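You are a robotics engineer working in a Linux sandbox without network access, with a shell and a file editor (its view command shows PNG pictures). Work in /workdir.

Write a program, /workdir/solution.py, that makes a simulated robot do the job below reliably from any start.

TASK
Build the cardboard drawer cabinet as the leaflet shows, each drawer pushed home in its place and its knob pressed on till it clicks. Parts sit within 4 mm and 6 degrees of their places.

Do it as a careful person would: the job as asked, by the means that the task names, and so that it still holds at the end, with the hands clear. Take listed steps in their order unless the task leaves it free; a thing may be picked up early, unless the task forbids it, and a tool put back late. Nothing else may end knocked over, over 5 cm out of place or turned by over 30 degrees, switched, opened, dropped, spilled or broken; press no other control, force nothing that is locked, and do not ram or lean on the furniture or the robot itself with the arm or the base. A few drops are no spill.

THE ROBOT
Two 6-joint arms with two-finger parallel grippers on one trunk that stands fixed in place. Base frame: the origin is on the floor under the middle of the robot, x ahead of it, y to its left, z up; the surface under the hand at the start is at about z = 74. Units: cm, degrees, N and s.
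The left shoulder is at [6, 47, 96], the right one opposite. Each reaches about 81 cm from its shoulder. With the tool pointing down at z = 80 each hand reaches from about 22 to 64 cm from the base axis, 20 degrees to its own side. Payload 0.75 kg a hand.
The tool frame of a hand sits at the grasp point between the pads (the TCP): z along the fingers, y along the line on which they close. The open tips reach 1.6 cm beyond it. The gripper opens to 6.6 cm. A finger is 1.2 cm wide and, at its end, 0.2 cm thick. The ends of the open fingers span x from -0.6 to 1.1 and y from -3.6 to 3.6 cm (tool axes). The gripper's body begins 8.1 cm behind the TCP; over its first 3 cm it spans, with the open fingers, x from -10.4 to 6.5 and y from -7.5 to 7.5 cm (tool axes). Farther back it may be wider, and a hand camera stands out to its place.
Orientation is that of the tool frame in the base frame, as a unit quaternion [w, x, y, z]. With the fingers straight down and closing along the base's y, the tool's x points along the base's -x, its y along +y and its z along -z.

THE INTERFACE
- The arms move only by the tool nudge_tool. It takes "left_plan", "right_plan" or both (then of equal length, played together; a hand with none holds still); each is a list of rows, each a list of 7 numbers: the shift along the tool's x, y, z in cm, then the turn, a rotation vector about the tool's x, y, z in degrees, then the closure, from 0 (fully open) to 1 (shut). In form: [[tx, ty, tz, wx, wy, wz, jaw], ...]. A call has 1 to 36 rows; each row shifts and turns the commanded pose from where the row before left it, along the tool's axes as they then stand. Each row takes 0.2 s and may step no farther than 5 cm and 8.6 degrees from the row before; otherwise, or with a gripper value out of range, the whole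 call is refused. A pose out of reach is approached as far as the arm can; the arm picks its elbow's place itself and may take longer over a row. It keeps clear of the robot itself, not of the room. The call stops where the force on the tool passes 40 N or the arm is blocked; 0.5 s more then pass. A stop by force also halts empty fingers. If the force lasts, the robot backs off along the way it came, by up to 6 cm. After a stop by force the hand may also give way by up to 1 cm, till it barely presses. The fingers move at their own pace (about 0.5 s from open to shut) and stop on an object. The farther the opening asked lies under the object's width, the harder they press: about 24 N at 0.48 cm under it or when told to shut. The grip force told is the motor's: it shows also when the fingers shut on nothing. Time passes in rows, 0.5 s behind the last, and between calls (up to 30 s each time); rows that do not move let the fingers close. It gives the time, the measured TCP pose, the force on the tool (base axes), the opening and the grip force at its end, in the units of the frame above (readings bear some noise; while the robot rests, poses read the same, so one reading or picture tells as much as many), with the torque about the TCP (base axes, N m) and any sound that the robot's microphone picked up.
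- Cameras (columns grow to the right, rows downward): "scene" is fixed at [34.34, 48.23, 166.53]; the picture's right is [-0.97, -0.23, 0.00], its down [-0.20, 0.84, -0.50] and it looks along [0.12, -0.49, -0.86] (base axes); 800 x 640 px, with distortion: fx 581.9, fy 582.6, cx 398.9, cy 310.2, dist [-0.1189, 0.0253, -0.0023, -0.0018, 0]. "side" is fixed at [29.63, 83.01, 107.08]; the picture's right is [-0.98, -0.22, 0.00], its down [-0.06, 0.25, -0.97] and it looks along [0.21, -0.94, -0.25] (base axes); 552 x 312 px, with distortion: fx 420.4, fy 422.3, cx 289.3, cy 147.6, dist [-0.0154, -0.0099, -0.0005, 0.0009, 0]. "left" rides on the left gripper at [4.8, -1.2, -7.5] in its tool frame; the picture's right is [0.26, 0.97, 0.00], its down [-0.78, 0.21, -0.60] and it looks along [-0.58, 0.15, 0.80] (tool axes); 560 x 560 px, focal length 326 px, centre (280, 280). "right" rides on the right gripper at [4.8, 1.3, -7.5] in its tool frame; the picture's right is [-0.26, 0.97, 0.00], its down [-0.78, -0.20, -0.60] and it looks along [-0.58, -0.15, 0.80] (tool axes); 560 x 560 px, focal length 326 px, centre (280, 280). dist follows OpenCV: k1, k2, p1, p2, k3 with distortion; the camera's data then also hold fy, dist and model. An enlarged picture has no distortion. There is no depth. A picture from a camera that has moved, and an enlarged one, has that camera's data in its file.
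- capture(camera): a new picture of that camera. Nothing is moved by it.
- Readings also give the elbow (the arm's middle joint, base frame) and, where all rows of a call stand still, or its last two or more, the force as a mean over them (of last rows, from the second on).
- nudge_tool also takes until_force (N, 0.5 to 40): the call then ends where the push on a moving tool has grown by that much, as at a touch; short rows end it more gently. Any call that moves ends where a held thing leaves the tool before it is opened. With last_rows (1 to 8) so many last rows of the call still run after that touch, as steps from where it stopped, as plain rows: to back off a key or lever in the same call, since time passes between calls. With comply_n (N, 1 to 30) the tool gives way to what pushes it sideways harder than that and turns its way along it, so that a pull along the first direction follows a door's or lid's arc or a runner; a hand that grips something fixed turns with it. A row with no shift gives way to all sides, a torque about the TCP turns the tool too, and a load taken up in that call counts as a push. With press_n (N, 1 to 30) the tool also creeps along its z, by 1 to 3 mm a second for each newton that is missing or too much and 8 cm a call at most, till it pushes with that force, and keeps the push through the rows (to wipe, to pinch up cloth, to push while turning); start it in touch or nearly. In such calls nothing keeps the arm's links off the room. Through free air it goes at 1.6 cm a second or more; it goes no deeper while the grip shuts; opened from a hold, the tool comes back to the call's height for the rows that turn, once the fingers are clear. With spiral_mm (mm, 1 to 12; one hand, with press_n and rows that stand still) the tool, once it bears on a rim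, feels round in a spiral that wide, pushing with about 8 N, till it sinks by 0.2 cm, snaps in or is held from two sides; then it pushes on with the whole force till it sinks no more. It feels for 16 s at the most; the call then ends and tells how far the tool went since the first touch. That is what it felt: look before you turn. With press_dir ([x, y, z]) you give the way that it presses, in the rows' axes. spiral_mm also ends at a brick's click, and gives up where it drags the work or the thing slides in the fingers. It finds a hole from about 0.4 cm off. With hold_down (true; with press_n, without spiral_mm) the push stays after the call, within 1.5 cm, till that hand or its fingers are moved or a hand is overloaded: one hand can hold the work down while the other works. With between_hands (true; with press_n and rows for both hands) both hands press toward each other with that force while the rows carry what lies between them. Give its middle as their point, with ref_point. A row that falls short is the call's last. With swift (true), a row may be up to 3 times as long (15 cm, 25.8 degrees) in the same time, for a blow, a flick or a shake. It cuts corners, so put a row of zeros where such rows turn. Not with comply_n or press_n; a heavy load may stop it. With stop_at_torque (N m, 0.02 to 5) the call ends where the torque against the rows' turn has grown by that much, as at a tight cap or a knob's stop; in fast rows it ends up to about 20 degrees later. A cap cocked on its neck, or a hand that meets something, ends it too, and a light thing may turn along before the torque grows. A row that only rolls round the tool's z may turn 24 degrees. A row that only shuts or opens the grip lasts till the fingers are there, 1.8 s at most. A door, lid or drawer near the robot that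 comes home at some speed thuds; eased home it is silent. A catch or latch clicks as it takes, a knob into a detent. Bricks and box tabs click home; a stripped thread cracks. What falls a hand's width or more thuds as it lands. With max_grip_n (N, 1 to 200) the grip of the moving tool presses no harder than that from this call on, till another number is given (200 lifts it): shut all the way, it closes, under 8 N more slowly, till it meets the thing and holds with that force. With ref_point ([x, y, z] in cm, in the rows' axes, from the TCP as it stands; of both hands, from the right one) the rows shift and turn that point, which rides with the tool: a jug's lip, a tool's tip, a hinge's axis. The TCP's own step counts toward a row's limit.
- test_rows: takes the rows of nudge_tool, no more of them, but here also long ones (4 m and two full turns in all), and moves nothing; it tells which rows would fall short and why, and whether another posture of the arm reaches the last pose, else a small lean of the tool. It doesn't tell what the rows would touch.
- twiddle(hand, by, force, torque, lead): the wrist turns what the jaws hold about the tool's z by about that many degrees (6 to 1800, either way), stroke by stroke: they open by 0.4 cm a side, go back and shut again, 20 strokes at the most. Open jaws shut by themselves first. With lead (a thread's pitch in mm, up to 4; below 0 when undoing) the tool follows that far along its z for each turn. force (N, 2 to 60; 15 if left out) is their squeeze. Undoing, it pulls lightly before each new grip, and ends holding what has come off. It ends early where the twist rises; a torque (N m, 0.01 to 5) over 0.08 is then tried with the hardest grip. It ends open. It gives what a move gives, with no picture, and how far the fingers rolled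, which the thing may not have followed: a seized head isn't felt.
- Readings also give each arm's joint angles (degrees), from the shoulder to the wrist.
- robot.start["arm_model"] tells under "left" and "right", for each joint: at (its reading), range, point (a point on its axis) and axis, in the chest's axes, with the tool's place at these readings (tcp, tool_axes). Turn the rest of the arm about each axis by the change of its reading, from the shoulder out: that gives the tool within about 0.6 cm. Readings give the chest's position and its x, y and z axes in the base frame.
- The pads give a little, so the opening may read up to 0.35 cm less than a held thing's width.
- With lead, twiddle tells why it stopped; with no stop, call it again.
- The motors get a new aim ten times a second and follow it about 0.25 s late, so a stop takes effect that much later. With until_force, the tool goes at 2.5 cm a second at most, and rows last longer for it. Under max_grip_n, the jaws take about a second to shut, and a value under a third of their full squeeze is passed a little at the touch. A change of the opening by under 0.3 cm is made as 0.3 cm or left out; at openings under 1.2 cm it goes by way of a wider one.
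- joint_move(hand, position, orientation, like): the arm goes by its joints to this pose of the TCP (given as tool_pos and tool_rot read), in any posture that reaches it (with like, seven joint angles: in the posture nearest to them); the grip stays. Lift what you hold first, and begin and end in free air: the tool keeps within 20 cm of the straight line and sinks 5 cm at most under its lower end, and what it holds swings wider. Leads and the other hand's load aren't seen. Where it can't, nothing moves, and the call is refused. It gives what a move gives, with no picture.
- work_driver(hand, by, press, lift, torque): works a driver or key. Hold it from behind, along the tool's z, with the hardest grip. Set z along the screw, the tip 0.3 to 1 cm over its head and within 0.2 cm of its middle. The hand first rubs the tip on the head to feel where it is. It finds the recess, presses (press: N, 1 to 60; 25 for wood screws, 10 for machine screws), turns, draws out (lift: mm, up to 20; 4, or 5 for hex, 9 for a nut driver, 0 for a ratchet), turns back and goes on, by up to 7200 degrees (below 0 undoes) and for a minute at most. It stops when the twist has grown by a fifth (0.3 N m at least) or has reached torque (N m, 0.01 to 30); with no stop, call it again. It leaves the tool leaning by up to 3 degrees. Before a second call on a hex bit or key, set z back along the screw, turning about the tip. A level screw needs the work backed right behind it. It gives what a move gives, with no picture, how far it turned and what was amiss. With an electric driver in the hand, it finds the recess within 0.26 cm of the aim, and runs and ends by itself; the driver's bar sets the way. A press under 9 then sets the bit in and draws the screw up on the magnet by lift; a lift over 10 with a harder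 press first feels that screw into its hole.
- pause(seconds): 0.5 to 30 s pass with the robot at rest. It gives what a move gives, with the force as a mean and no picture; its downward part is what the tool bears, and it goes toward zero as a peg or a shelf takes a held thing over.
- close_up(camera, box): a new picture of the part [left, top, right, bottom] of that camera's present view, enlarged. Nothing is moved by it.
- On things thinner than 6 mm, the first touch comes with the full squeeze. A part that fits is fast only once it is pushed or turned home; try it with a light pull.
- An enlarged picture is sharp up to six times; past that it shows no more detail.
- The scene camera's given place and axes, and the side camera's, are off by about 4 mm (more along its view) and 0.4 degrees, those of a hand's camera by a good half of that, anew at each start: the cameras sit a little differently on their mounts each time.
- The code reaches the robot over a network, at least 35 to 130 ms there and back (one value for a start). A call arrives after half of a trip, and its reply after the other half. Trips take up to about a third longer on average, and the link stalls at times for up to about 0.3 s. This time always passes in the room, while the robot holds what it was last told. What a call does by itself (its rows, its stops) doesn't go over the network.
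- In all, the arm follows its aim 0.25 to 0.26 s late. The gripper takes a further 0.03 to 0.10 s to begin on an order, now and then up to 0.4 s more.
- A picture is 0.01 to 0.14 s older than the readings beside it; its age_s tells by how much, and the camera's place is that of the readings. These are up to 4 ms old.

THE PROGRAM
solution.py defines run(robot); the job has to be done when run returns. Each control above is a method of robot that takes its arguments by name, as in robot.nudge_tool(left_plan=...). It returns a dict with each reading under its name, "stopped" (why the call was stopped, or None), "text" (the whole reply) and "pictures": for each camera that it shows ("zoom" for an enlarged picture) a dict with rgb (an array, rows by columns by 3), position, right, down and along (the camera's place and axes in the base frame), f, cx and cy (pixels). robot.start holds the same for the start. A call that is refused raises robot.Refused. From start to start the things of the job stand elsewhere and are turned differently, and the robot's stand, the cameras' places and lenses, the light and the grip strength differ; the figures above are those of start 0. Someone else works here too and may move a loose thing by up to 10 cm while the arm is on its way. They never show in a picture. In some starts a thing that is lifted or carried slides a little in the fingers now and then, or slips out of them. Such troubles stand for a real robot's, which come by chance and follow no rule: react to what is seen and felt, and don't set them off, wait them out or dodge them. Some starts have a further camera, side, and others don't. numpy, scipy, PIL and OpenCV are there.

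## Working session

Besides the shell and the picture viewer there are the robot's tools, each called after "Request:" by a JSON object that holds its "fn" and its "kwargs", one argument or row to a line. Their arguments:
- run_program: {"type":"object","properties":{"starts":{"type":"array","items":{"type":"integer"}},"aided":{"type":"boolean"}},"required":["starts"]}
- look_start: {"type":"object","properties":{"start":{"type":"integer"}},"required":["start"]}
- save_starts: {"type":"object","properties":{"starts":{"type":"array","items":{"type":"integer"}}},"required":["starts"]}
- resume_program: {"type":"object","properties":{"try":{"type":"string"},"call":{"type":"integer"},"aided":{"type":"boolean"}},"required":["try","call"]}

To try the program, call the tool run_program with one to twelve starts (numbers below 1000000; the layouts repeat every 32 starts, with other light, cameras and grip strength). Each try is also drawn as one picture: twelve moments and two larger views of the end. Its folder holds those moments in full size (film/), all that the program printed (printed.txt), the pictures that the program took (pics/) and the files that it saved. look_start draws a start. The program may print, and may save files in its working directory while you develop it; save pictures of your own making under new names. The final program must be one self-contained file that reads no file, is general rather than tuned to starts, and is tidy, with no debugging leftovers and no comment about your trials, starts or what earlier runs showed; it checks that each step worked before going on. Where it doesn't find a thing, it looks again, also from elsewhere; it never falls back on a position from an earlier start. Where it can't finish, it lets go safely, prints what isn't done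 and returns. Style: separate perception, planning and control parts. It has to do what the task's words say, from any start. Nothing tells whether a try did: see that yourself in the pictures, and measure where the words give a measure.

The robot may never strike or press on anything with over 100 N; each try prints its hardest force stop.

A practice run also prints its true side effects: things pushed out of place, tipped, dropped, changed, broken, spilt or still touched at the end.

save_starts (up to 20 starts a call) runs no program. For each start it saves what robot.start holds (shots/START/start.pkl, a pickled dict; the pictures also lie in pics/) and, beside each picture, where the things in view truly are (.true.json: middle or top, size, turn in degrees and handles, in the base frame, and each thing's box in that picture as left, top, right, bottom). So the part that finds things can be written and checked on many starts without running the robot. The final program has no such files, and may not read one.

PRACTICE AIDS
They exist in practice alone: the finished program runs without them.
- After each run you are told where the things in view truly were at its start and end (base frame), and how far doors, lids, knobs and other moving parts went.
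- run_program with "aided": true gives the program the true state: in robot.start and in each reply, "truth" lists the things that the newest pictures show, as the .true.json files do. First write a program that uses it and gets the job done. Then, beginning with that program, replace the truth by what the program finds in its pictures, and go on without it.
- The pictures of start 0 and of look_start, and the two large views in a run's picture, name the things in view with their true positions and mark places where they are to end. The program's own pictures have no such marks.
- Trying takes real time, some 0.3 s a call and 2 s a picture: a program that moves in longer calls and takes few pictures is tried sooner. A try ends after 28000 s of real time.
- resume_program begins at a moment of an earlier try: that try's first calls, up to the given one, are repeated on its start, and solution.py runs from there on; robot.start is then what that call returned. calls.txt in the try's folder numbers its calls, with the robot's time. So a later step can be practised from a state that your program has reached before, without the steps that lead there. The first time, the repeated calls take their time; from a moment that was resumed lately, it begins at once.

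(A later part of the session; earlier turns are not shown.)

```bash
cd /workdir; cat src/h_control.py src/i_motion.py; cat dev/t19.py dev/t20.py
```

```text
from g2_site import *  # dev

# =============================================================================
# Control, part 1: driving one arm along joint paths
# =============================================================================

ROW_SHIFT, ROW_TURN, ROW_JOINT = 4.4, 7.6 * DEG, 11 * DEG
ROW_UNITS = np.array([1, 1, 1, DEG, DEG, DEG])
STIFFNESS = np.array([70, 265, 200, 30, 110, 10]) * 100  # of the joints, in N cm a radian
MOST_LEAD, LEAST_BEND = 6 * DEG, 2.5 * DEG
LEAST_STRETCH = 24.0  # with the wrist nearer to the waist's axis, the joints' lag says little of their friction


def read_pose(reply, side):
    w, x, y, z = reply[side + "_tool_rot"]
    return pose(reply[side + "_tool_pos"], Rotation.from_quat([x, y, z, w]).as_matrix())


def gauge(point=FINGERTIP, span=6.0, along=(0, 0, 0)):
    """Weighs a step of the tool by how far it moves a point and what lies within the span round it; a shift along a direction counts less."""
    weights = np.diag([1, 1, 1, span, span, span])
    weights[:3, :3] -= 0.65 * np.outer(along, along)
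    return weights @ step_map(shift(*point))


class Friction:
    """Learns for each joint how far its command has to lead it: a bias, plus a gap in the direction of travel."""

    def __init__(self):
        self.state = np.array([[0, -0.3, 0.1, 0, -0.2, 0], [0.1, 0.7, 0.4, 0.2, 0.25, 0.35]]).T * DEG
        self.doubt = np.array([np.diag([0.3, 0.12]) ** 2 * DEG**2] * 6)

    def lead(self, sense):
        return self.state[:, 0] + sense * self.state[:, 1]

    def travel(self, angle):
        self.doubt[:, 0, 0] += min(0.012 * angle, 0.4 * DEG) ** 2 + (0.02 * DEG) ** 2
        self.doubt[:, 1, 1] += min(0.002 * angle, 0.05 * DEG) ** 2

    def upset(self):
        """Allows for a change of load."""
        self.doubt[:, 0, 0] += (0.4 * DEG) ** 2

    def learn(self, joint, sense, lead):
        h = np.array([1, sense])
        gain = self.doubt[joint] @ h / (h @ self.doubt[joint] @ h + (0.03 * DEG) ** 2)
        self.state[joint] += gain * (lead - h @ self.state[joint])
        self.state[joint] = np.clip(self.state[joint], (-2.2 * DEG, 0.02 * DEG), (2.2 * DEG, 1.1 * DEG))
        self.doubt[joint] -= np.outer(gain, h @ self.doubt[joint])


class Link:
    """Passes calls on to the robot, and counts the snaps that its microphone picks up."""

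    def __init__(self, robot):
        self.robot, self.snaps = robot, 0

    def call(self, control, **arguments):
        reply = getattr(self.robot, control)(**arguments)
        self.snaps += any("heard" in line and ("snap" in line or "click" in line) for line in reply.get("text", "").splitlines())
        return reply


class Arm:
    """One arm. Joint angles here are those that the motors read."""

    def __init__(self, link, side):
        self.link, self.side = link, side
        self.kinematics = Kinematics(side, link.robot.start)
        self.friction = Friction()
        self.closure, self.adrift = 0.0, False
        self.take(link.robot.start)
        self.aim, self.sense = self.read, np.zeros(6)

    def take(self, reply):
        self.read, self.posture = read_pose(reply, self.side), reply[self.side + "_joint angles"]
        self.q = self.kinematics.refine(self.kinematics.from_reading(self.posture), self.read, reply[self.side + "_elbow"])
        self.stopped, self.fell_short = reply.get("stopped"), "out of reach" in reply.get("text", "")
        self.opening = reply[self.side + "_opening"]

    def note(self, read):
        """Takes in a newer reading of the tool's pose alone."""
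        self.read, self.q = read, self.kinematics.refine(self.q, read, None)

    def send(self, poses, **options):
        """Commands the poses, each in as few rows as it takes. After a stop or a row out of reach, the robot has changed its aim."""
        rows = []
        for T in poses:
            distance, angle = gap_between(self.aim, T)
            way = [blend(self.aim, T, share) for share in np.linspace(0, 1, 2 + int(max(distance / 4.9, angle / 8.4)))]
            rows += [[*map(float, step_between(A, B) / ROW_UNITS), float(self.closure)] for A, B in itertools.pairwise(way)]
            self.aim = T
        for first in range(0, len(rows), 36):
            self.take(self.link.call("nudge_tool", **{self.side + "_plan": rows[first : first + 36]}, **options))
            if self.stopped or self.fell_short:
                self.aim = self.read if self.stopped else self.kinematics.tool(self.q + self.friction.lead(self.sense))
                self.adrift = not self.stopped
                break

    def realign(self):
        """Tells the robot outright where to aim, since rows only say how that changes."""
        x, y, z, w = Rotation.from_matrix(self.aim[:3, :3]).as_quat().tolist()
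        with contextlib.suppress(self.link.robot.Refused):
            self.take(self.link.call("joint_move", hand=self.side, position=self.aim[:3, 3].tolist(), orientation=[w, x, y, z], like=list(self.posture)))
            self.adrift = False

    def timed(self, path, pace):
        """Points on a joint path, one a row, that start and end gently; pace is the share of the top speed."""
        fine = [path[:1]] + [np.linspace(a, b, 2 + int(np.abs(b - a).max() / DEG))[1:] for a, b in zip(path, path[1:])]
        fine = np.concatenate(fine)
        poses = self.kinematics.tool(fine)
        steps = step_between(poses[:-1], poses[1:])
        effort = np.max([np.linalg.norm(steps[:, :3], axis=1) / ROW_SHIFT, np.linalg.norm(steps[:, 3:], axis=1) / ROW_TURN, np.abs(np.diff(fine, axis=0)).max(1) / ROW_JOINT], axis=0)
        clock = np.concatenate([[0], np.cumsum(effort / pace + 1e-9)])
        speeds = np.ones(1)
        while speeds.sum() < clock[-1]:
            rows = np.arange(len(speeds) + 1)
            speeds = np.minimum(1, 0.4 * (1 + np.minimum(rows, rows[::-1])))
        marks = np.cumsum(speeds) / speeds.sum() * clock[-1]
        return np.column_stack([np.interp(marks, clock, joint) for joint in fine.T])

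    def follow(self, path, pace=1.0, free=True, **options):
        """Goes through the joint angles of the path. No row has a straight wrist, for that leaves its rolls open.
        In free air the arm's lag teaches the friction model."""
        before = self.q
        points = self.timed(np.array([before, *path]), 0.9 * pace)
        self.friction.travel(np.abs(points[-1] - before).sum())
        commands, last = [], before
        for q in points:
            self.sense = np.clip(self.sense + (q - last) / (0.015 * DEG), -1, 1)
            commands.append(q + self.friction.lead(self.sense))
            last = q
        commands = np.array(commands)
        straight = np.flatnonzero(np.abs(commands[:-1, 4]) < LEAST_BEND)
        commands[straight, 4] = np.copysign(LEAST_BEND, commands[straight, 4])
        self.send(self.kinematics.tool([*commands, commands[-1]]), **options)
        leads = commands[-1] - self.q
        if free and not (self.stopped or self.fell_short) and np.abs(leads).max() < MOST_LEAD and self.kinematics.stretch(self.q) > LEAST_STRETCH:
            for joint in np.flatnonzero(np.abs(self.sense) == 1):
                stuck = abs(self.q[joint] - before[joint]) < 0.25 * abs(last[joint] - before[joint])
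                self.friction.learn(joint, self.sense[joint], leads[joint] + stuck * self.sense[joint] * 0.08 * DEG)

    def settle(self, q, within, weights, tries=6):
        """Corrects the joints until the weighted miss is small enough; the longer that takes, the more is let pass."""
        for attempt in range(tries + 1):
            slopes = weights @ self.kinematics.jacobian(q)
            miss = np.linalg.norm(slopes @ (q - self.q))
            if miss < within * (1 + 0.3 * attempt) or attempt == tries:
                break
            matters = np.linalg.norm(slopes, axis=0) * np.abs(q - self.q) > 0.35 * miss
            self.follow([np.where(matters, q, self.q)])
            if self.stopped or self.fell_short:
                break
        return miss

    def torques_for(self, force, q, point):
        """The joints' torques for a force at a point of the tool. The waist is weak, so the force across the arm is kept within its means."""
        T = self.kinematics.tool(q)
        levers = (T[:3, :3] @ (step_map(shift(*point)) @ self.kinematics.jacobian(q))[:3]).T
        across = unit(levers[0])
        for share in np.linspace(0, 1, 21):
            torques = levers @ (force - share * (force @ across) * across)
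            if np.abs(torques / STIFFNESS).max() < MOST_LEAD:
                break
        return torques

    def bear(self, q, torques):
        """Commands the joints so far beyond q that they exert these torques if the arm is held there."""
        self.sense = np.clip(torques / 5, -1, 1)
        goal = self.kinematics.tool(q + self.friction.lead(self.sense) + torques / STIFFNESS)
        self.send([blend(self.aim, goal, share) for share in (1 / 3, 2 / 3, 1, 1)])

    def grip(self, opening, **options):
        self.closure = float(np.clip(1 - opening / FULL_OPENING, 0, 1))
        self.send([self.aim], **options)
from h_control import *  # dev

# =============================================================================
# Control, part 2: moving the true hands
# =============================================================================

STRAINED = spread(0.08, 0.25)


class Setback(Exception):
    """A step did not go as meant; it may be tried again."""


class Motion:
    def __init__(self, world, planner):
        self.world, self.planner = world, planner

    def watch(self, hand, may_stop=False):
        """To follow every move: ends the step if the arm was stopped or has lost its load."""
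        hand.catch_up()
        if hand.load is not None and hand.arm.opening < hand.slack:
            thing = hand.load
            self.world.forget(thing)
            raise Setback(f"the {thing.kind.name} has slipped out of the {hand.side} hand")
        if hand.arm.stopped and not may_stop:
            raise Setback(f"the {hand.side} arm was stopped: {hand.arm.stopped}")

    def travel(self, hand, path):
        hand.arm.follow([q - hand.parent.offsets for q in path], 0.6 if hand.load is not None and hand.load.kind is PLINTH else 1.0)
        self.watch(hand)
        if hand.arm.adrift:
            hand.arm.realign()
            self.watch(hand)

    def try_to_go(self, hand, angles, opening=None):
        """Takes the hand to a posture on a free path; returns whether it got there."""
        for _ in range(3):
            path = self.planner.path(hand, angles, max(hand.arm.opening, opening or 0))
            if path is None:
                break
            if opening is not None:
                hand.arm.closure = 1 - opening / FULL_OPENING
            self.travel(hand, path)
            if np.abs(hand.angles - angles).max() < 5 * DEG:
                return True
        return False

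    def go(self, hand, angles, opening=None):
        """The same, with the other arm moved away if it is in the way."""
        other = self.planner.other(hand)
        taken = Room(other.bodies(), None).clearance(arm_balls(hand, angles, max(hand.arm.opening, opening or 0)))[0] < 1.5
        if (taken and other.load is None) or not self.try_to_go(hand, angles, opening):
            if other.load is None:
                self.park(other)
            if not self.try_to_go(hand, angles, opening):
                raise Setback(f"the {hand.side} arm finds no way")

    def make_room(self, stroke, load=()):
        """Parks the other hand if it is near the stroke's way."""
        other = self.planner.other(stroke.hand)
        if other.load is None and Room(other.bodies(), None).clearance(arm_balls(stroke.hand, stroke.angles, stroke.grasp.opening, load)).min() < 1.9:
            self.park(other)

    def park(self, hand):
        angles = self.planner.parking(hand)
        if np.abs(hand.angles - angles).max() > 6 * DEG and not self.try_to_go(hand, angles):
            raise Setback(f"the {hand.side} arm finds no way out")

    def readings_along(self, hand, poses):
        path, last = [hand.arm.q], hand.pose
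        for T in poses:
            distance, angle = gap_between(last, T)
            for share in np.linspace(0, 1, 2 + int(max(distance, angle / 3)))[1:]:
                path.append(hand.reading_for(blend(last, T, share), path[-1]))
            last = T
        if not np.all(np.isfinite(path)):
            raise Setback(f"a pose is out of the {hand.side} arm's reach")
        return path[1:]

    def glide(self, hand, *poses, pace=0.3, free=True, **options):
        """Moves the hand on straight lines through the poses; free is False if it may touch something."""
        hand.arm.follow(self.readings_along(hand, poses), pace, free, **options)
        self.watch(hand, "until_force" in options)

    def reach(self, hand, T, within, weights=gauge()):
        """Brings the hand to a pose in free air, as exactly as the weights ask."""
        if np.linalg.norm(weights[:3] @ step_between(hand.pose, T)) > 0.4:
            self.glide(hand, T)
        hand.arm.settle(self.readings_along(hand, [T])[-1], within, weights)
        self.watch(hand)

    @contextlib.contextmanager
    def pushing(self, hand, point):
        """For a hand whose point (tool axes) touches something: a function that pushes with a force and tells whether the hand stayed.
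        The push is let off at the end."""
        arm, touching, start = hand.arm, hand.arm.q, apply(hand.pose, point)

        def push(force):
            arm.bear(touching, arm.torques_for(force, hand.angles, point))
            hand.loosen(STRAINED)
            self.watch(hand, True)
            return not arm.stopped and np.linalg.norm(apply(hand.pose, point) - start) < 1.8

        try:
            yield push
        finally:
            arm.bear(arm.q, np.zeros(6))
            hand.loosen(9 * STRAINED)
            hand.catch_up()

    def grip(self, hand, opening, **options):
        hand.arm.grip(opening, **options)
        self.watch(hand)
import sys,pickle,glob
sys.path.insert(0,'/workdir/dev'); sys.path.insert(0,'/workdir/src')
import l_job as M, numpy as np
pts=np.mgrid[28:66:14j,-5:42:16j,77:77:1j].reshape(3,-1).T
P=[(10,-38,116,0,82,0),(30,-38,116,0,82,0),(50,-38,116,0,82,0),(75,-38,116,0,82,0),(10,-60,140,0,70,0),(35,-60,140,0,70,0)]
for d in sorted(glob.glob('shots/*/start.pkl'),key=lambda s:int(s.split('/')[1]))[:32]:
    s=pickle.load(open(d,'rb')); eye=np.array(s['pictures']['scene']['position']); K=M.Kinematics('left',s)
    out=[M.hidden(pts-eye,[(b,M.shift(*-eye)@T) for b,T in K.bodies(np.radians(q),6.6)]).mean() for q in P]
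    print(d.split('/')[1],eye.round(),K.shoulder.round(),np.round(out,2))
for q in P: print(K.chain(np.radians(q))[1][2:4].round(),K.tool(np.radians(q))[:3,3].round())
import sys,pickle,glob,json
sys.path.insert(0,'/workdir/dev'); sys.path.insert(0,'/workdir/src')
import l_job as M, numpy as np
class R: pass
for d in sorted(glob.glob('shots/*/start.pkl'),key=lambda s:int(s.split('/')[1]))[:32]:
    r=R(); r.start=pickle.load(open(d,'rb'))
    if d.startswith('shots/0/'): job=M.Job(r)
    tr=[t for f in glob.glob(d.replace('start.pkl','pics/*.true.json')) for t in (lambda j:j if isinstance(j,list) else j.get('things',j))(json.load(open(f))) if 'plinth' in t['name']]
    if not tr: print(d,'none'); continue
    T=M.flat_pose(*tr[0]['centre'][:2],74,tr[0]['yaw'])
    print(d.split('/')[1],tr[0]['centre'][:2],tr[0]['yaw'],[(h.side[0],[(round(s.cost,1),int(h.arm.kinematics.stretch(s.angles[1]))) for s in M.picks(h,M.PLINTH,T,[],job.world.table)][:1]) for h in job.world.hands.values()])
```

```bash
cd /workdir; cat src/e_search.py src/e2_eyes.py; sed -n 150,261p src/e1_search.py
```

```text
from d_belief import *  # dev

# =============================================================================
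# Perception, part 3: the bare table
# =============================================================================


def is_teal(tones):
    return (tones[..., 1] < -0.13) & (tones[..., 1] > -0.58) & (np.abs(tones[..., 2]) < 0.2)


class Table:
    """A map of where the table's top is known to be bare."""

    CELL, CORNER, SIZE = 0.5, np.array([10.0, -80.0]), (140, 300)

    def __init__(self):
        self.cells = np.moveaxis(np.indices(self.SIZE), 0, -1) * self.CELL + self.CORNER
        self.bare = np.zeros(self.SIZE, bool)
        self.right = -60.0

    def take(self, views):
        """Marks what the views show of the table's own colour."""
        for view in views:
            points = apply(inverse(view.pose), np.pad(self.cells, ((0, 0), (0, 0), (0, 1)), constant_values=TABLE_TOP))
            pixels = view.project(points).astype(np.float32)
            seen = is_teal(cv2.remap(view.level(0), pixels, None, cv2.INTER_LINEAR)) & view.inside(pixels) & (points[..., 2] > 5)
            self.bare |= ndimage.binary_opening(seen, iterations=2)
        self.right = min(self.right, self.cells[0, self.bare.sum(0) > 20, 1].min(initial=0))

    def index(self, points):
        return tuple(np.clip(np.rint((points[..., :2] - self.CORNER) / self.CELL).astype(int), 0, np.array(self.SIZE) - 1).T)

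    def is_bare(self, points):
        return self.bare[self.index(points)]

    def footprint(self, shape, T):
        mask = np.zeros(self.SIZE, np.uint8)
        cv2.fillConvexPoly(mask, cv2.convexHull(np.column_stack(self.index(apply(T, shape.vertices))[::-1]).astype(np.int32)), 1)
        return mask > 0

    def room_at(self, obstacles):
        """For each cell how far it is from anything but bare table."""
        free = self.bare.copy()
        for shape, T in obstacles:
            free &= ~self.footprint(shape, T)
        return ndimage.distance_transform_edt(free) * self.CELL

    def free_spots(self, obstacles, radius):
        room = self.room_at(obstacles)
        good = (room > radius) & (self.cells[..., 0] < 62) & (np.abs(self.cells[..., 1]) < 55)
        spots = []
        for spot in self.cells[good][np.argsort(-room[good], kind="stable")]:
            if all(np.linalg.norm(spot - other) > 6 for other in spots):
                spots.append(spot)
        return spots[:14]


GOOD_SUPPORT, GOOD_COLOUR, FEWEST_POINTS = 0.3, 0.3, 20


def colour_miss(seen, paints):
    """How deep in shade a paint would be to look as bright as the seen tone, and by how many spreads its hue then differs."""
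    shade = np.log(paints.mean(-1) / np.maximum(np.exp(seen[..., 0]) - 12, 4))
    wanted = shaded(paints, shade)[..., 1:]
    scatter = 0.05 + 0.04 * shade.clip(0, 1) + 0.07 * np.linalg.norm(wanted, axis=-1)
    return shade, np.linalg.norm(seen[..., 1:] - wanted, axis=-1) / scatter, scatter


def likeness(seen, paints):
    """From 0 to 1, how well tones agree with paints in any light or shade. Deep shade between brown parts makes any of them browner."""
    shade, miss, _ = colour_miss(seen, paints)
    browned = (shade > 1.2) & (paints[..., 0] > 1.2 * paints[..., 2]) & (seen[..., 1:] > tone(paints)[..., 1:]).all(-1)
    bell = np.exp(-0.5 * ((miss / 1.8) ** 2 + (np.minimum(shade + 0.45, 0) / 0.25) ** 2 + (np.maximum(shade - 1.9, 0) / 0.4) ** 2))
    return np.maximum(bell, 0.6 * browned)


def in_the_way(shape, T, bodies):
    """Those of the bodies (camera axes) that may show in front of, behind or beside the shape."""
    def cone(shape, T):
        middle = apply(T, shape.middle)
        return unit(middle), math.asin(shape.radius / np.linalg.norm(middle)) if shape.radius < np.linalg.norm(middle) else math.pi

    axis, width = cone(shape, T)
    cones = [cone(*body) for body in bodies]
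    return [body for body, (other, angle) in zip(bodies, cones) if math.acos(np.clip(axis @ other, -1, 1)) < width + angle + 0.03]


def colour_agreement(view, shape, T, blockers):
    """How well the picture has the shape's paints where the shape would show; the worst paint counts."""
    corners = view.project(apply(T, shape.vertices))
    low, high = corners.min(0).clip(0, view.size - 1), corners.max(0).clip(0, view.size - 1)
    pixels = np.stack(np.meshgrid(*np.linspace(low, high, 32).T), axis=-1).reshape(-1, 2)
    rays, back = view.rays(pixels), inverse(T)
    reach, plane = shape.cast(back[:3, 3], rays @ back[:3, :3].T)
    shows = np.flatnonzero(np.isfinite(reach) & shape.plain[plane])
    shows = shows[~hidden(rays[shows] * reach[shows, None], blockers)]
    if len(shows) < 8:
        return 0.5
    paints = shape.paints[plane[shows]]
    agreement = likeness(view.level(0)[tuple(pixels[shows].astype(int).T[::-1])], paints)
    _, group, sizes = np.unique(paints[:, 1], return_inverse=True, return_counts=True)
    return float(1 - ((sizes - np.bincount(group, agreement)) / np.maximum(sizes, 25)).max())
from e1_search import *  # dev

# =============================================================================
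# Perception, part 5: taking pictures and updating the belief from them
# =============================================================================

WORK_AREA = np.array([[19.0, -68.0], [71.0, 56.0]])


@dataclass
class Sight:
    """What one picture says of a thing: whether enough of it is in view, whether it is there, and the fit."""

    in_view: bool
    found: bool
    fit: Fit
    colour: float = 0.0
    surprise: float = 0.0


def agreement(sights):
    """From 0 to 1, how well a thing fits in all those pictures that it is in."""
    sights = [sight for sight in sights if sight.in_view]
    return sum(s.fit.count * s.fit.support * min(0.5 + s.colour, 1) for s in sights) / max(sum(s.fit.count for s in sights), 1)


class Eyes:
    def __init__(self, link, world):
        self.link, self.world = link, world
        self.gains = {name: [view.gains] for name, view in world.lenses.items()}
        self.fixed = [name for name in world.cameras if name not in world.hands]
        for side in world.hands:
            self.check_fingers(self.restamp(world.lenses[side]))

    def framing(self, camera, points, margin):
        """The box round the points in the camera's picture, and its share of that picture's width; None if they are out of its sight."""
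        lens, seen = self.world.lenses[camera], apply(inverse(self.world.cameras[camera].pose), points)
        pixels = lens.project_distorted(seen)
        if np.mean(lens.inside(pixels) & (seen[:, 2] > 2)) < 0.2:
            return None, 1.0
        low, high = pixels.min(0).clip(0, lens.size), pixels.max(0).clip(0, lens.size)
        share = np.clip(((high - low + 2 * margin * lens.f / seen[:, 2].mean()) / lens.size).max(), 1 / 6, 1)
        half = share * lens.size / 2
        middle = np.clip((low + high) / 2, half, lens.size - half)
        return [int(v) for v in (*np.ceil(middle - half), *np.floor(middle + half))], share

    def shoot(self, camera, points=None, margin=2.0):
        """A new view from the camera, enlarged round the points. A fixed camera gives None if they are out of its sight."""
        world = self.world
        box, share = (None, 1.0) if points is None else self.framing(camera, points, margin)
        if camera in world.hands and share > 0.5:
            picture = self.link.call("capture", camera=camera)["pictures"][camera]
        elif box is None:
            return None
        else:
            picture = self.link.call("close_up", camera=camera, box=box)["pictures"]["zoom"]
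        view = View(picture, camera, self.gains[camera])
        if camera in world.hands:
            world.hands[camera].arm.note(view.given @ inverse(world.mounts[camera]))
        for hand in world.hands.values():
            hand.catch_up()
        return self.restamp(view)

    def shots(self, cameras, things):
        """New views of the things from those of the cameras that have them in sight."""
        points = np.concatenate([apply(thing.pose, thing.shape.vertices) for thing in things])
        return list(filter(None, [self.shoot(camera, points) for camera in dict.fromkeys(cameras)]))

    def restamp(self, view):
        """Gives a view that was just taken the camera's and the arms' poses as they are now believed."""
        view.pose = self.world.cameras[view.camera].pose
        view.arms = [body for hand in self.world.hands.values() for body in hand.bodies()[: 1 if hand.side == view.camera else 4]]
        return view

    def overview(self, cameras, area):
        """Enlarged views from fixed cameras that together cover an area of the table."""
        (x0, y0), (x1, y1) = area
        cuts = np.linspace(y0, y1, 2 + int((y1 - y0) / 44))
        tiles = [np.mgrid[x0:x1:4j, a:b:4j, TABLE_TOP : TABLE_TOP + 8 : 2j].reshape(3, -1).T for a, b in itertools.pairwise(cuts)]
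        return list(filter(None, [self.shoot(camera, tile, 1.0) for camera in cameras for tile in tiles]))

    def blockers(self, view, thing):
        """All else that may hide the thing, in the camera's axes."""
        world = self.world
        others = [other for other in world.things if other is not thing]
        bodies = [(other.shape, other.pose) for other in others if not other.firm]
        back = inverse(view.pose)
        return [(shape, back @ T) for shape, T in bodies + view.arms]

    def sight(self, view, thing, doubt=None):
        """Fits the thing near where it is believed to be (within the given doubt, or the belief's), without changing the belief."""
        belief = self.world.belief
        T, slopes = belief.relative(self.world.cameras[view.camera], thing)
        doubt = (belief.doubt(slopes) if doubt is None else doubt) + carried(spread(0.06, 0.3), pose(-thing.shape.middle))
        blockers = in_the_way(thing.shape, T, self.blockers(self.restamp(view), thing))
        fit = fit_shape(view, thing.shape, T, doubt, blockers)
        if fit.count < FEWEST_POINTS:
            return Sight(False, False, fit)
        colour = colour_agreement(view, thing.shape, fit.pose, blockers)
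        return Sight(True, fit.support > GOOD_SUPPORT and (colour > GOOD_COLOUR or fit.count * (fit.support - GOOD_SUPPORT) > 25), fit, colour)

    def accept(self, view, node, fit, middle, floor=1.0, size_doubt=0.0):
        """Takes in a fit. The doubt about the apparent size, as a share, is one about the distance."""
        belief = self.world.belief
        T, slopes = belief.relative(self.world.cameras[view.camera], node)
        farther = size_doubt * np.pad(middle - inverse(T)[:3, 3], (0, 3))
        noise = floor**2 * carried(spread(0.025, 0.12), pose(-middle)) + np.outer(farther, farther)
        surprise = belief.fuse(slopes, *fit.evidence(T, noise))
        self.restamp(view)
        return surprise

    def check(self, view, thing, doubt=None):
        """Updates the belief if the thing shows where it should."""
        sight = self.sight(view, thing, doubt)
        if sight.found:
            sight.surprise = self.accept(view, thing, sight.fit, thing.shape.middle, size_doubt=0.07 * (thing.kind is KNOB))
        return sight

    def measure(self, views, thing, leeway):
        """Updates the belief from views of one moment. If the thing fits much better elsewhere within the leeway (a covariance),
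        it is taken to have moved there. Returns whether it was found, or None if it is not in view."""
        belief, before = self.world.belief, self.world.belief.save()
        sights = {view: sight for view in views if view.shows(thing) > 0.1 and (sight := self.check(view, thing)).in_view}
        if not sights:
            return None
        if agreement(sights.values()) < 0.43 or any(sight.surprise > 30 or not sight.found for sight in sights.values()):
            bar, best, believed = max(agreement(sights.values()) + 0.1, 0.42), belief.save(), thing.local
            caution = 0.006 * min(400 / sum(sight.fit.count for sight in sights.values()), 1)
            twins = [(other.shape, other.pose) for other in self.world.things if other.kind is thing.kind and other is not thing]
            for first in sorted(sights, key=lambda view: sights[view].fit.support - 0.001 * sights[view].fit.count)[:2]:
                belief.restore(before)
                thing.loosen(leeway)
                allowed = belief.covariance[thing.columns, thing.columns] + spread(0.05, 0.3)
                again = {view: self.check(view, thing) for view in sorted(sights, key=lambda view: view is not first)}
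                again[first] = self.sight(first, thing) if len(again) > 1 else again[first]
                step = step_between(believed, thing.local)
                if agreement(again.values()) > bar + caution * min(step @ np.linalg.solve(allowed, step), 30) and has_room(thing.kind, thing.pose, twins):
                    bar, best, sights = agreement(again.values()), belief.save(), again
            belief.restore(best)
        found = [view for view, sight in sights.items() if sight.found]
        if found and not thing.certain:
            self.tell_apart(found, thing, [sights[view].fit for view in found])
        return bool(found) and agreement(sights.values()) > GOOD_SUPPORT - 0.03

    def tell_apart(self, views, thing, fits):
        """Weighs the fits against the thing's look-alikes, and turns the thing round if one of them is better."""
        shape, leads = thing.shape, 0.0
        doubt = carried(spread(0.15, 1.5), pose(-shape.middle))
        for view, fit in zip(views, fits):
            blockers = in_the_way(shape, fit.pose, self.blockers(self.restamp(view), thing))
            merits = np.array([fit_shape(view, shape, fit.pose @ move, doubt, blockers).merit for move in [np.eye(4), *thing.kind.lookalikes]])
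            leads += merits[1:] - merits[0]
        clear = min(1.1 * shape.radius, 7.0)
        thing.certain = abs(max(leads)) > clear
        if max(leads) > 0.6 * clear:
            thing.shift_by(thing.kind.lookalikes[np.argmax(leads)], doubt)
            for view in views:
                self.check(view, thing)

    def check_fingers(self, view):
        """Learns from the open fingers how the hand's camera sits."""
        hand = self.world.hands[view.camera]
        T, slopes = self.world.belief.relative(self.world.cameras[view.camera], hand)
        fit = fit_shape(view, Shape(finger_tips(hand.arm.opening)), T, self.world.belief.doubt(slopes) + spread(0.03, 0.1))
        if fit.support > 0.35:
            self.accept(view, hand, fit, FINGERTIP, 2.0)

    def look_for(self, models, views, area):
        """Searches the views for the models and adds what is found to the world."""
        world = self.world
        for view in views:
            view.pose = world.cameras[view.camera].pose if view.camera in self.fixed else view.pose
        search = Search(views, world.obstacles())
        for group in ([model for model in models if model is not KNOB], [model for model in models if model is KNOB]):
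            for find in search.find_all(group, *area):
                for kind, T in RACKED if find.model is RACK else [(find.model, np.eye(4))]:
                    self.adopt(kind, find.pose @ T, carried(find.covariance, T), find.margin, views)

    def find_cabinet(self, views, area):
        """Searches the views for the plinth with all that is built on it; it is taken not to have been turned round."""
        plinth = self.world.plinth
        parts = [plinth, *self.world.built()]
        model = Model("cabinet", [solid.placed(inverse(plinth.pose) @ part.pose) for part in parts for solid in part.kind.shape.solids], [Z])
        find = Search(views, self.world.obstacles(parts)).find(model, *area)
        if find is not None:
            across = find.pose[:3, 0] * np.sign(find.pose[:3, 0] @ plinth.pose[:3, 0])
            T = flat_pose(*find.pose[:2, 3], TABLE_TOP, heading(across))
            plinth.reset(None, T, resting_doubt(PLINTH, T, 0.6, 2.0))

    def adopt(self, kind, T, covariance, margin, views):
        """Adds a part that was found. What fixed cameras alone have seen of it shares their error."""
        near = covariance + carried(spread(0.15, 1.0), pose(-kind.shape.middle))
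        fixed = all(view.camera in self.fixed for view in views)
        if kind is PLINTH:
            T, near = flat_pose(*T[:2, 3], TABLE_TOP, heading(T[:3, 0])), resting_doubt(kind, T, 0.6, 1.5)
        thing = self.world.add(kind, T, near + resting_doubt(kind, T, 2.0 if fixed else 0.3, 1.0))
        thing.certain = not kind.lookalikes or (margin > min(4 * kind.shape.radius, 14) and kind is not ROOF)
        for view in views if fixed else ():
            self.check(view, thing, near)
            if np.mean(np.all((local > shape.low - 0.3) & (local < shape.high + 0.3), axis=1)) > 0.35:
                return False
    return True


class Search:
    def __init__(self, views, bodies):
        self.views, self.bodies = views, list(bodies)
        self.evidence = [Evidence(view, self.bodies) for view in views]

    def explain(self, shape, T):
        self.bodies.append((shape, T))
        for evidence in self.evidence:
            evidence.explain([(shape, T)])

    def score(self, shape, poses, count=SKETCH_POINTS):
        batches = [np.sum([evidence.score(shape, poses[i : i + 4000], count) for evidence in self.evidence], axis=0) for i in range(0, len(poses), 4000)]
        score, shown = np.concatenate(batches, axis=1)
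        return score / np.maximum(shown, 1) ** 0.7 - 3 * np.maximum(0.4 - shown, 0)

    def may_hold(self, points):
        """Which points show in some view, and in none with the bare table behind them."""
        cells = [(evidence, *evidence.cells(points, inverse(evidence.view.pose)[None])[:3]) for evidence in self.evidence]
        return np.any([shows for *_, shows in cells], axis=0)[0] & ~np.any([shows & evidence.bare[v, u] for evidence, v, u, shows in cells], axis=0)[0]

    def guesses(self, shape, rest, low, high, count):
        """Distinct poses of the shape, resting that way between the corners low and high, that look likely."""
        rng = np.random.default_rng(0)
        pitch = float(np.clip(shape.radius / 4, 0.5, 2.0))
        spots = np.mgrid[low[0] : high[0] : pitch, low[1] : high[1] : pitch].reshape(2, -1).T
        yaws = np.arange(0, 360, 90 if shape.radius < 2 else 20 if shape.radius < 8 else 10)

        def poses(states):
            T = np.repeat(np.eye(4)[None], len(states), axis=0)
            T[:, :3, :3], T[:, :3, 3] = about(2, states[:, 3] * DEG), states[:, :3]
            return T @ rest

        def ranked(states, points):
            return states[np.argsort(-self.score(shape, poses(states), points))]

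        def distinct(states, count):
            chosen = []
            while len(chosen) < count and len(states):
                chosen.append(states[0])
                gaps = states - states[0]
                turned = np.abs((gaps[:, 3] + 180) % 360 - 180) * DEG * 0.4 * max(shape.radius - 1.6, 0)
                states = states[np.hypot(gaps[:, 0], gaps[:, 1]) + turned > 2 * pitch]
            return np.array(chosen)

        spots = np.pad(spots, ((0, 0), (0, 1)), constant_values=(TABLE_TOP + TRAY_TOP) / 2)
        spots = spots[self.may_hold(spots + apply(rest, shape.middle))]
        if len(spots) == 0:
            return np.zeros((0, 4, 4))
        states = np.column_stack([np.repeat(spots, len(yaws), axis=0), np.tile(yaws, len(spots))])
        states = ranked(ranked(states, 24)[:3000], 75)
        for scale, seeds in ((1.0, 40), (0.5, 20), (0.25, 2 * count)):
            states = distinct(states, max(seeds, count))
            tries = states[:, None] + scale * rng.normal(size=(len(states), 80, 4)) * [0.5 * pitch, 0.5 * pitch, 0.2, 8] * (np.arange(80) > 0)[:, None]
            tries[..., 2] = tries[..., 2].clip(TABLE_TOP, TRAY_TOP)
            states = ranked(tries.reshape(-1, 4), SKETCH_POINTS)
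        return poses(distinct(states, count))

    def verify(self, model, T):
        """Fits the model in view after view, the closest first."""
        def closeness(view):
            seen = apply(inverse(view.pose) @ T, shape.vertices)
            return np.mean(view.inside(view.project(seen)) & (seen[:, 2] > 2)) * view.f / max(seen[:, 2].mean(), 1)

        shape, fits, colours = model.shape, [], []
        covariance = resting_doubt(model, T, 0.6, 6, 0.25, min(40 / shape.radius, 6))
        for view in sorted((view for view in self.views if closeness(view) > 1), key=closeness, reverse=True)[:4]:
            back = inverse(view.pose)
            blockers = in_the_way(shape, back @ T, [(other, back @ at) for other, at in self.bodies + view.arms])
            noise = carried(spread(0.3, 0.7), pose(-shape.middle))
            fit = fit_shape(view, shape, back @ T, covariance + noise, blockers)
            if fit.count >= FEWEST_POINTS:
                fits.append(fit)
                colours.append(colour_agreement(view, shape, fit.pose, blockers))
                if fit.support > GOOD_SUPPORT:
                    information, pull = fit.evidence(back @ T, noise)
                    covariance = np.linalg.inv(np.linalg.inv(covariance) + information)
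                    T = moved(T, covariance @ pull)
                elif len(fits) == 1 and fit.support < GOOD_SUPPORT - 0.08:
                    break
        if not fits:
            return Find(model, T, covariance)
        support, colour = np.average([[fit.support for fit in fits], colours], axis=1, weights=[fit.count for fit in fits])
        merit = sum(fit.merit for fit in fits) + 0.5 * shape.radius * self.score(shape, T[None])[0]
        return Find(model, T, covariance, merit, support > 0.4 and colour > GOOD_COLOUR and merit > 5.5 and has_room(model, T, self.bodies))

    def find(self, model, low, high):
        """The best find between the corners, or None."""
        guesses = np.concatenate([self.guesses(model.shape, rest, low, high, 5) for rest in model.rests])
        if len(guesses) == 0:
            return None
        finds = [self.verify(model, T) for T in guesses[np.argsort(-self.score(model.shape, guesses))[:10]]]
        best = max((find for find in finds if find.good), key=lambda find: find.merit, default=None)
        if best is None or not model.lookalikes:
            return best
        rivals = sorted([best, *(self.verify(model, best.pose @ move) for move in model.lookalikes)], key=lambda find: -find.merit)
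        return replace(rivals[0], margin=rivals[0].merit - rivals[1].merit)

    def find_all(self, models, low, high):
        """Yields as many of the models as can be found, the clearest first; each one found helps to find the rest."""
        models = list(models)
        while finds := [find for model in dict.fromkeys(models) if (find := self.find(model, low, high))]:
            finds.sort(key=lambda find: -find.merit / find.model.shape.radius)
            for find in finds:
                if find is finds[0] or (find.merit > 5 * find.model.shape.radius and has_room(find.model, find.pose, self.bodies)):
                    models.remove(find.model)
                    self.explain(find.model.shape, find.pose)
                    yield find
```

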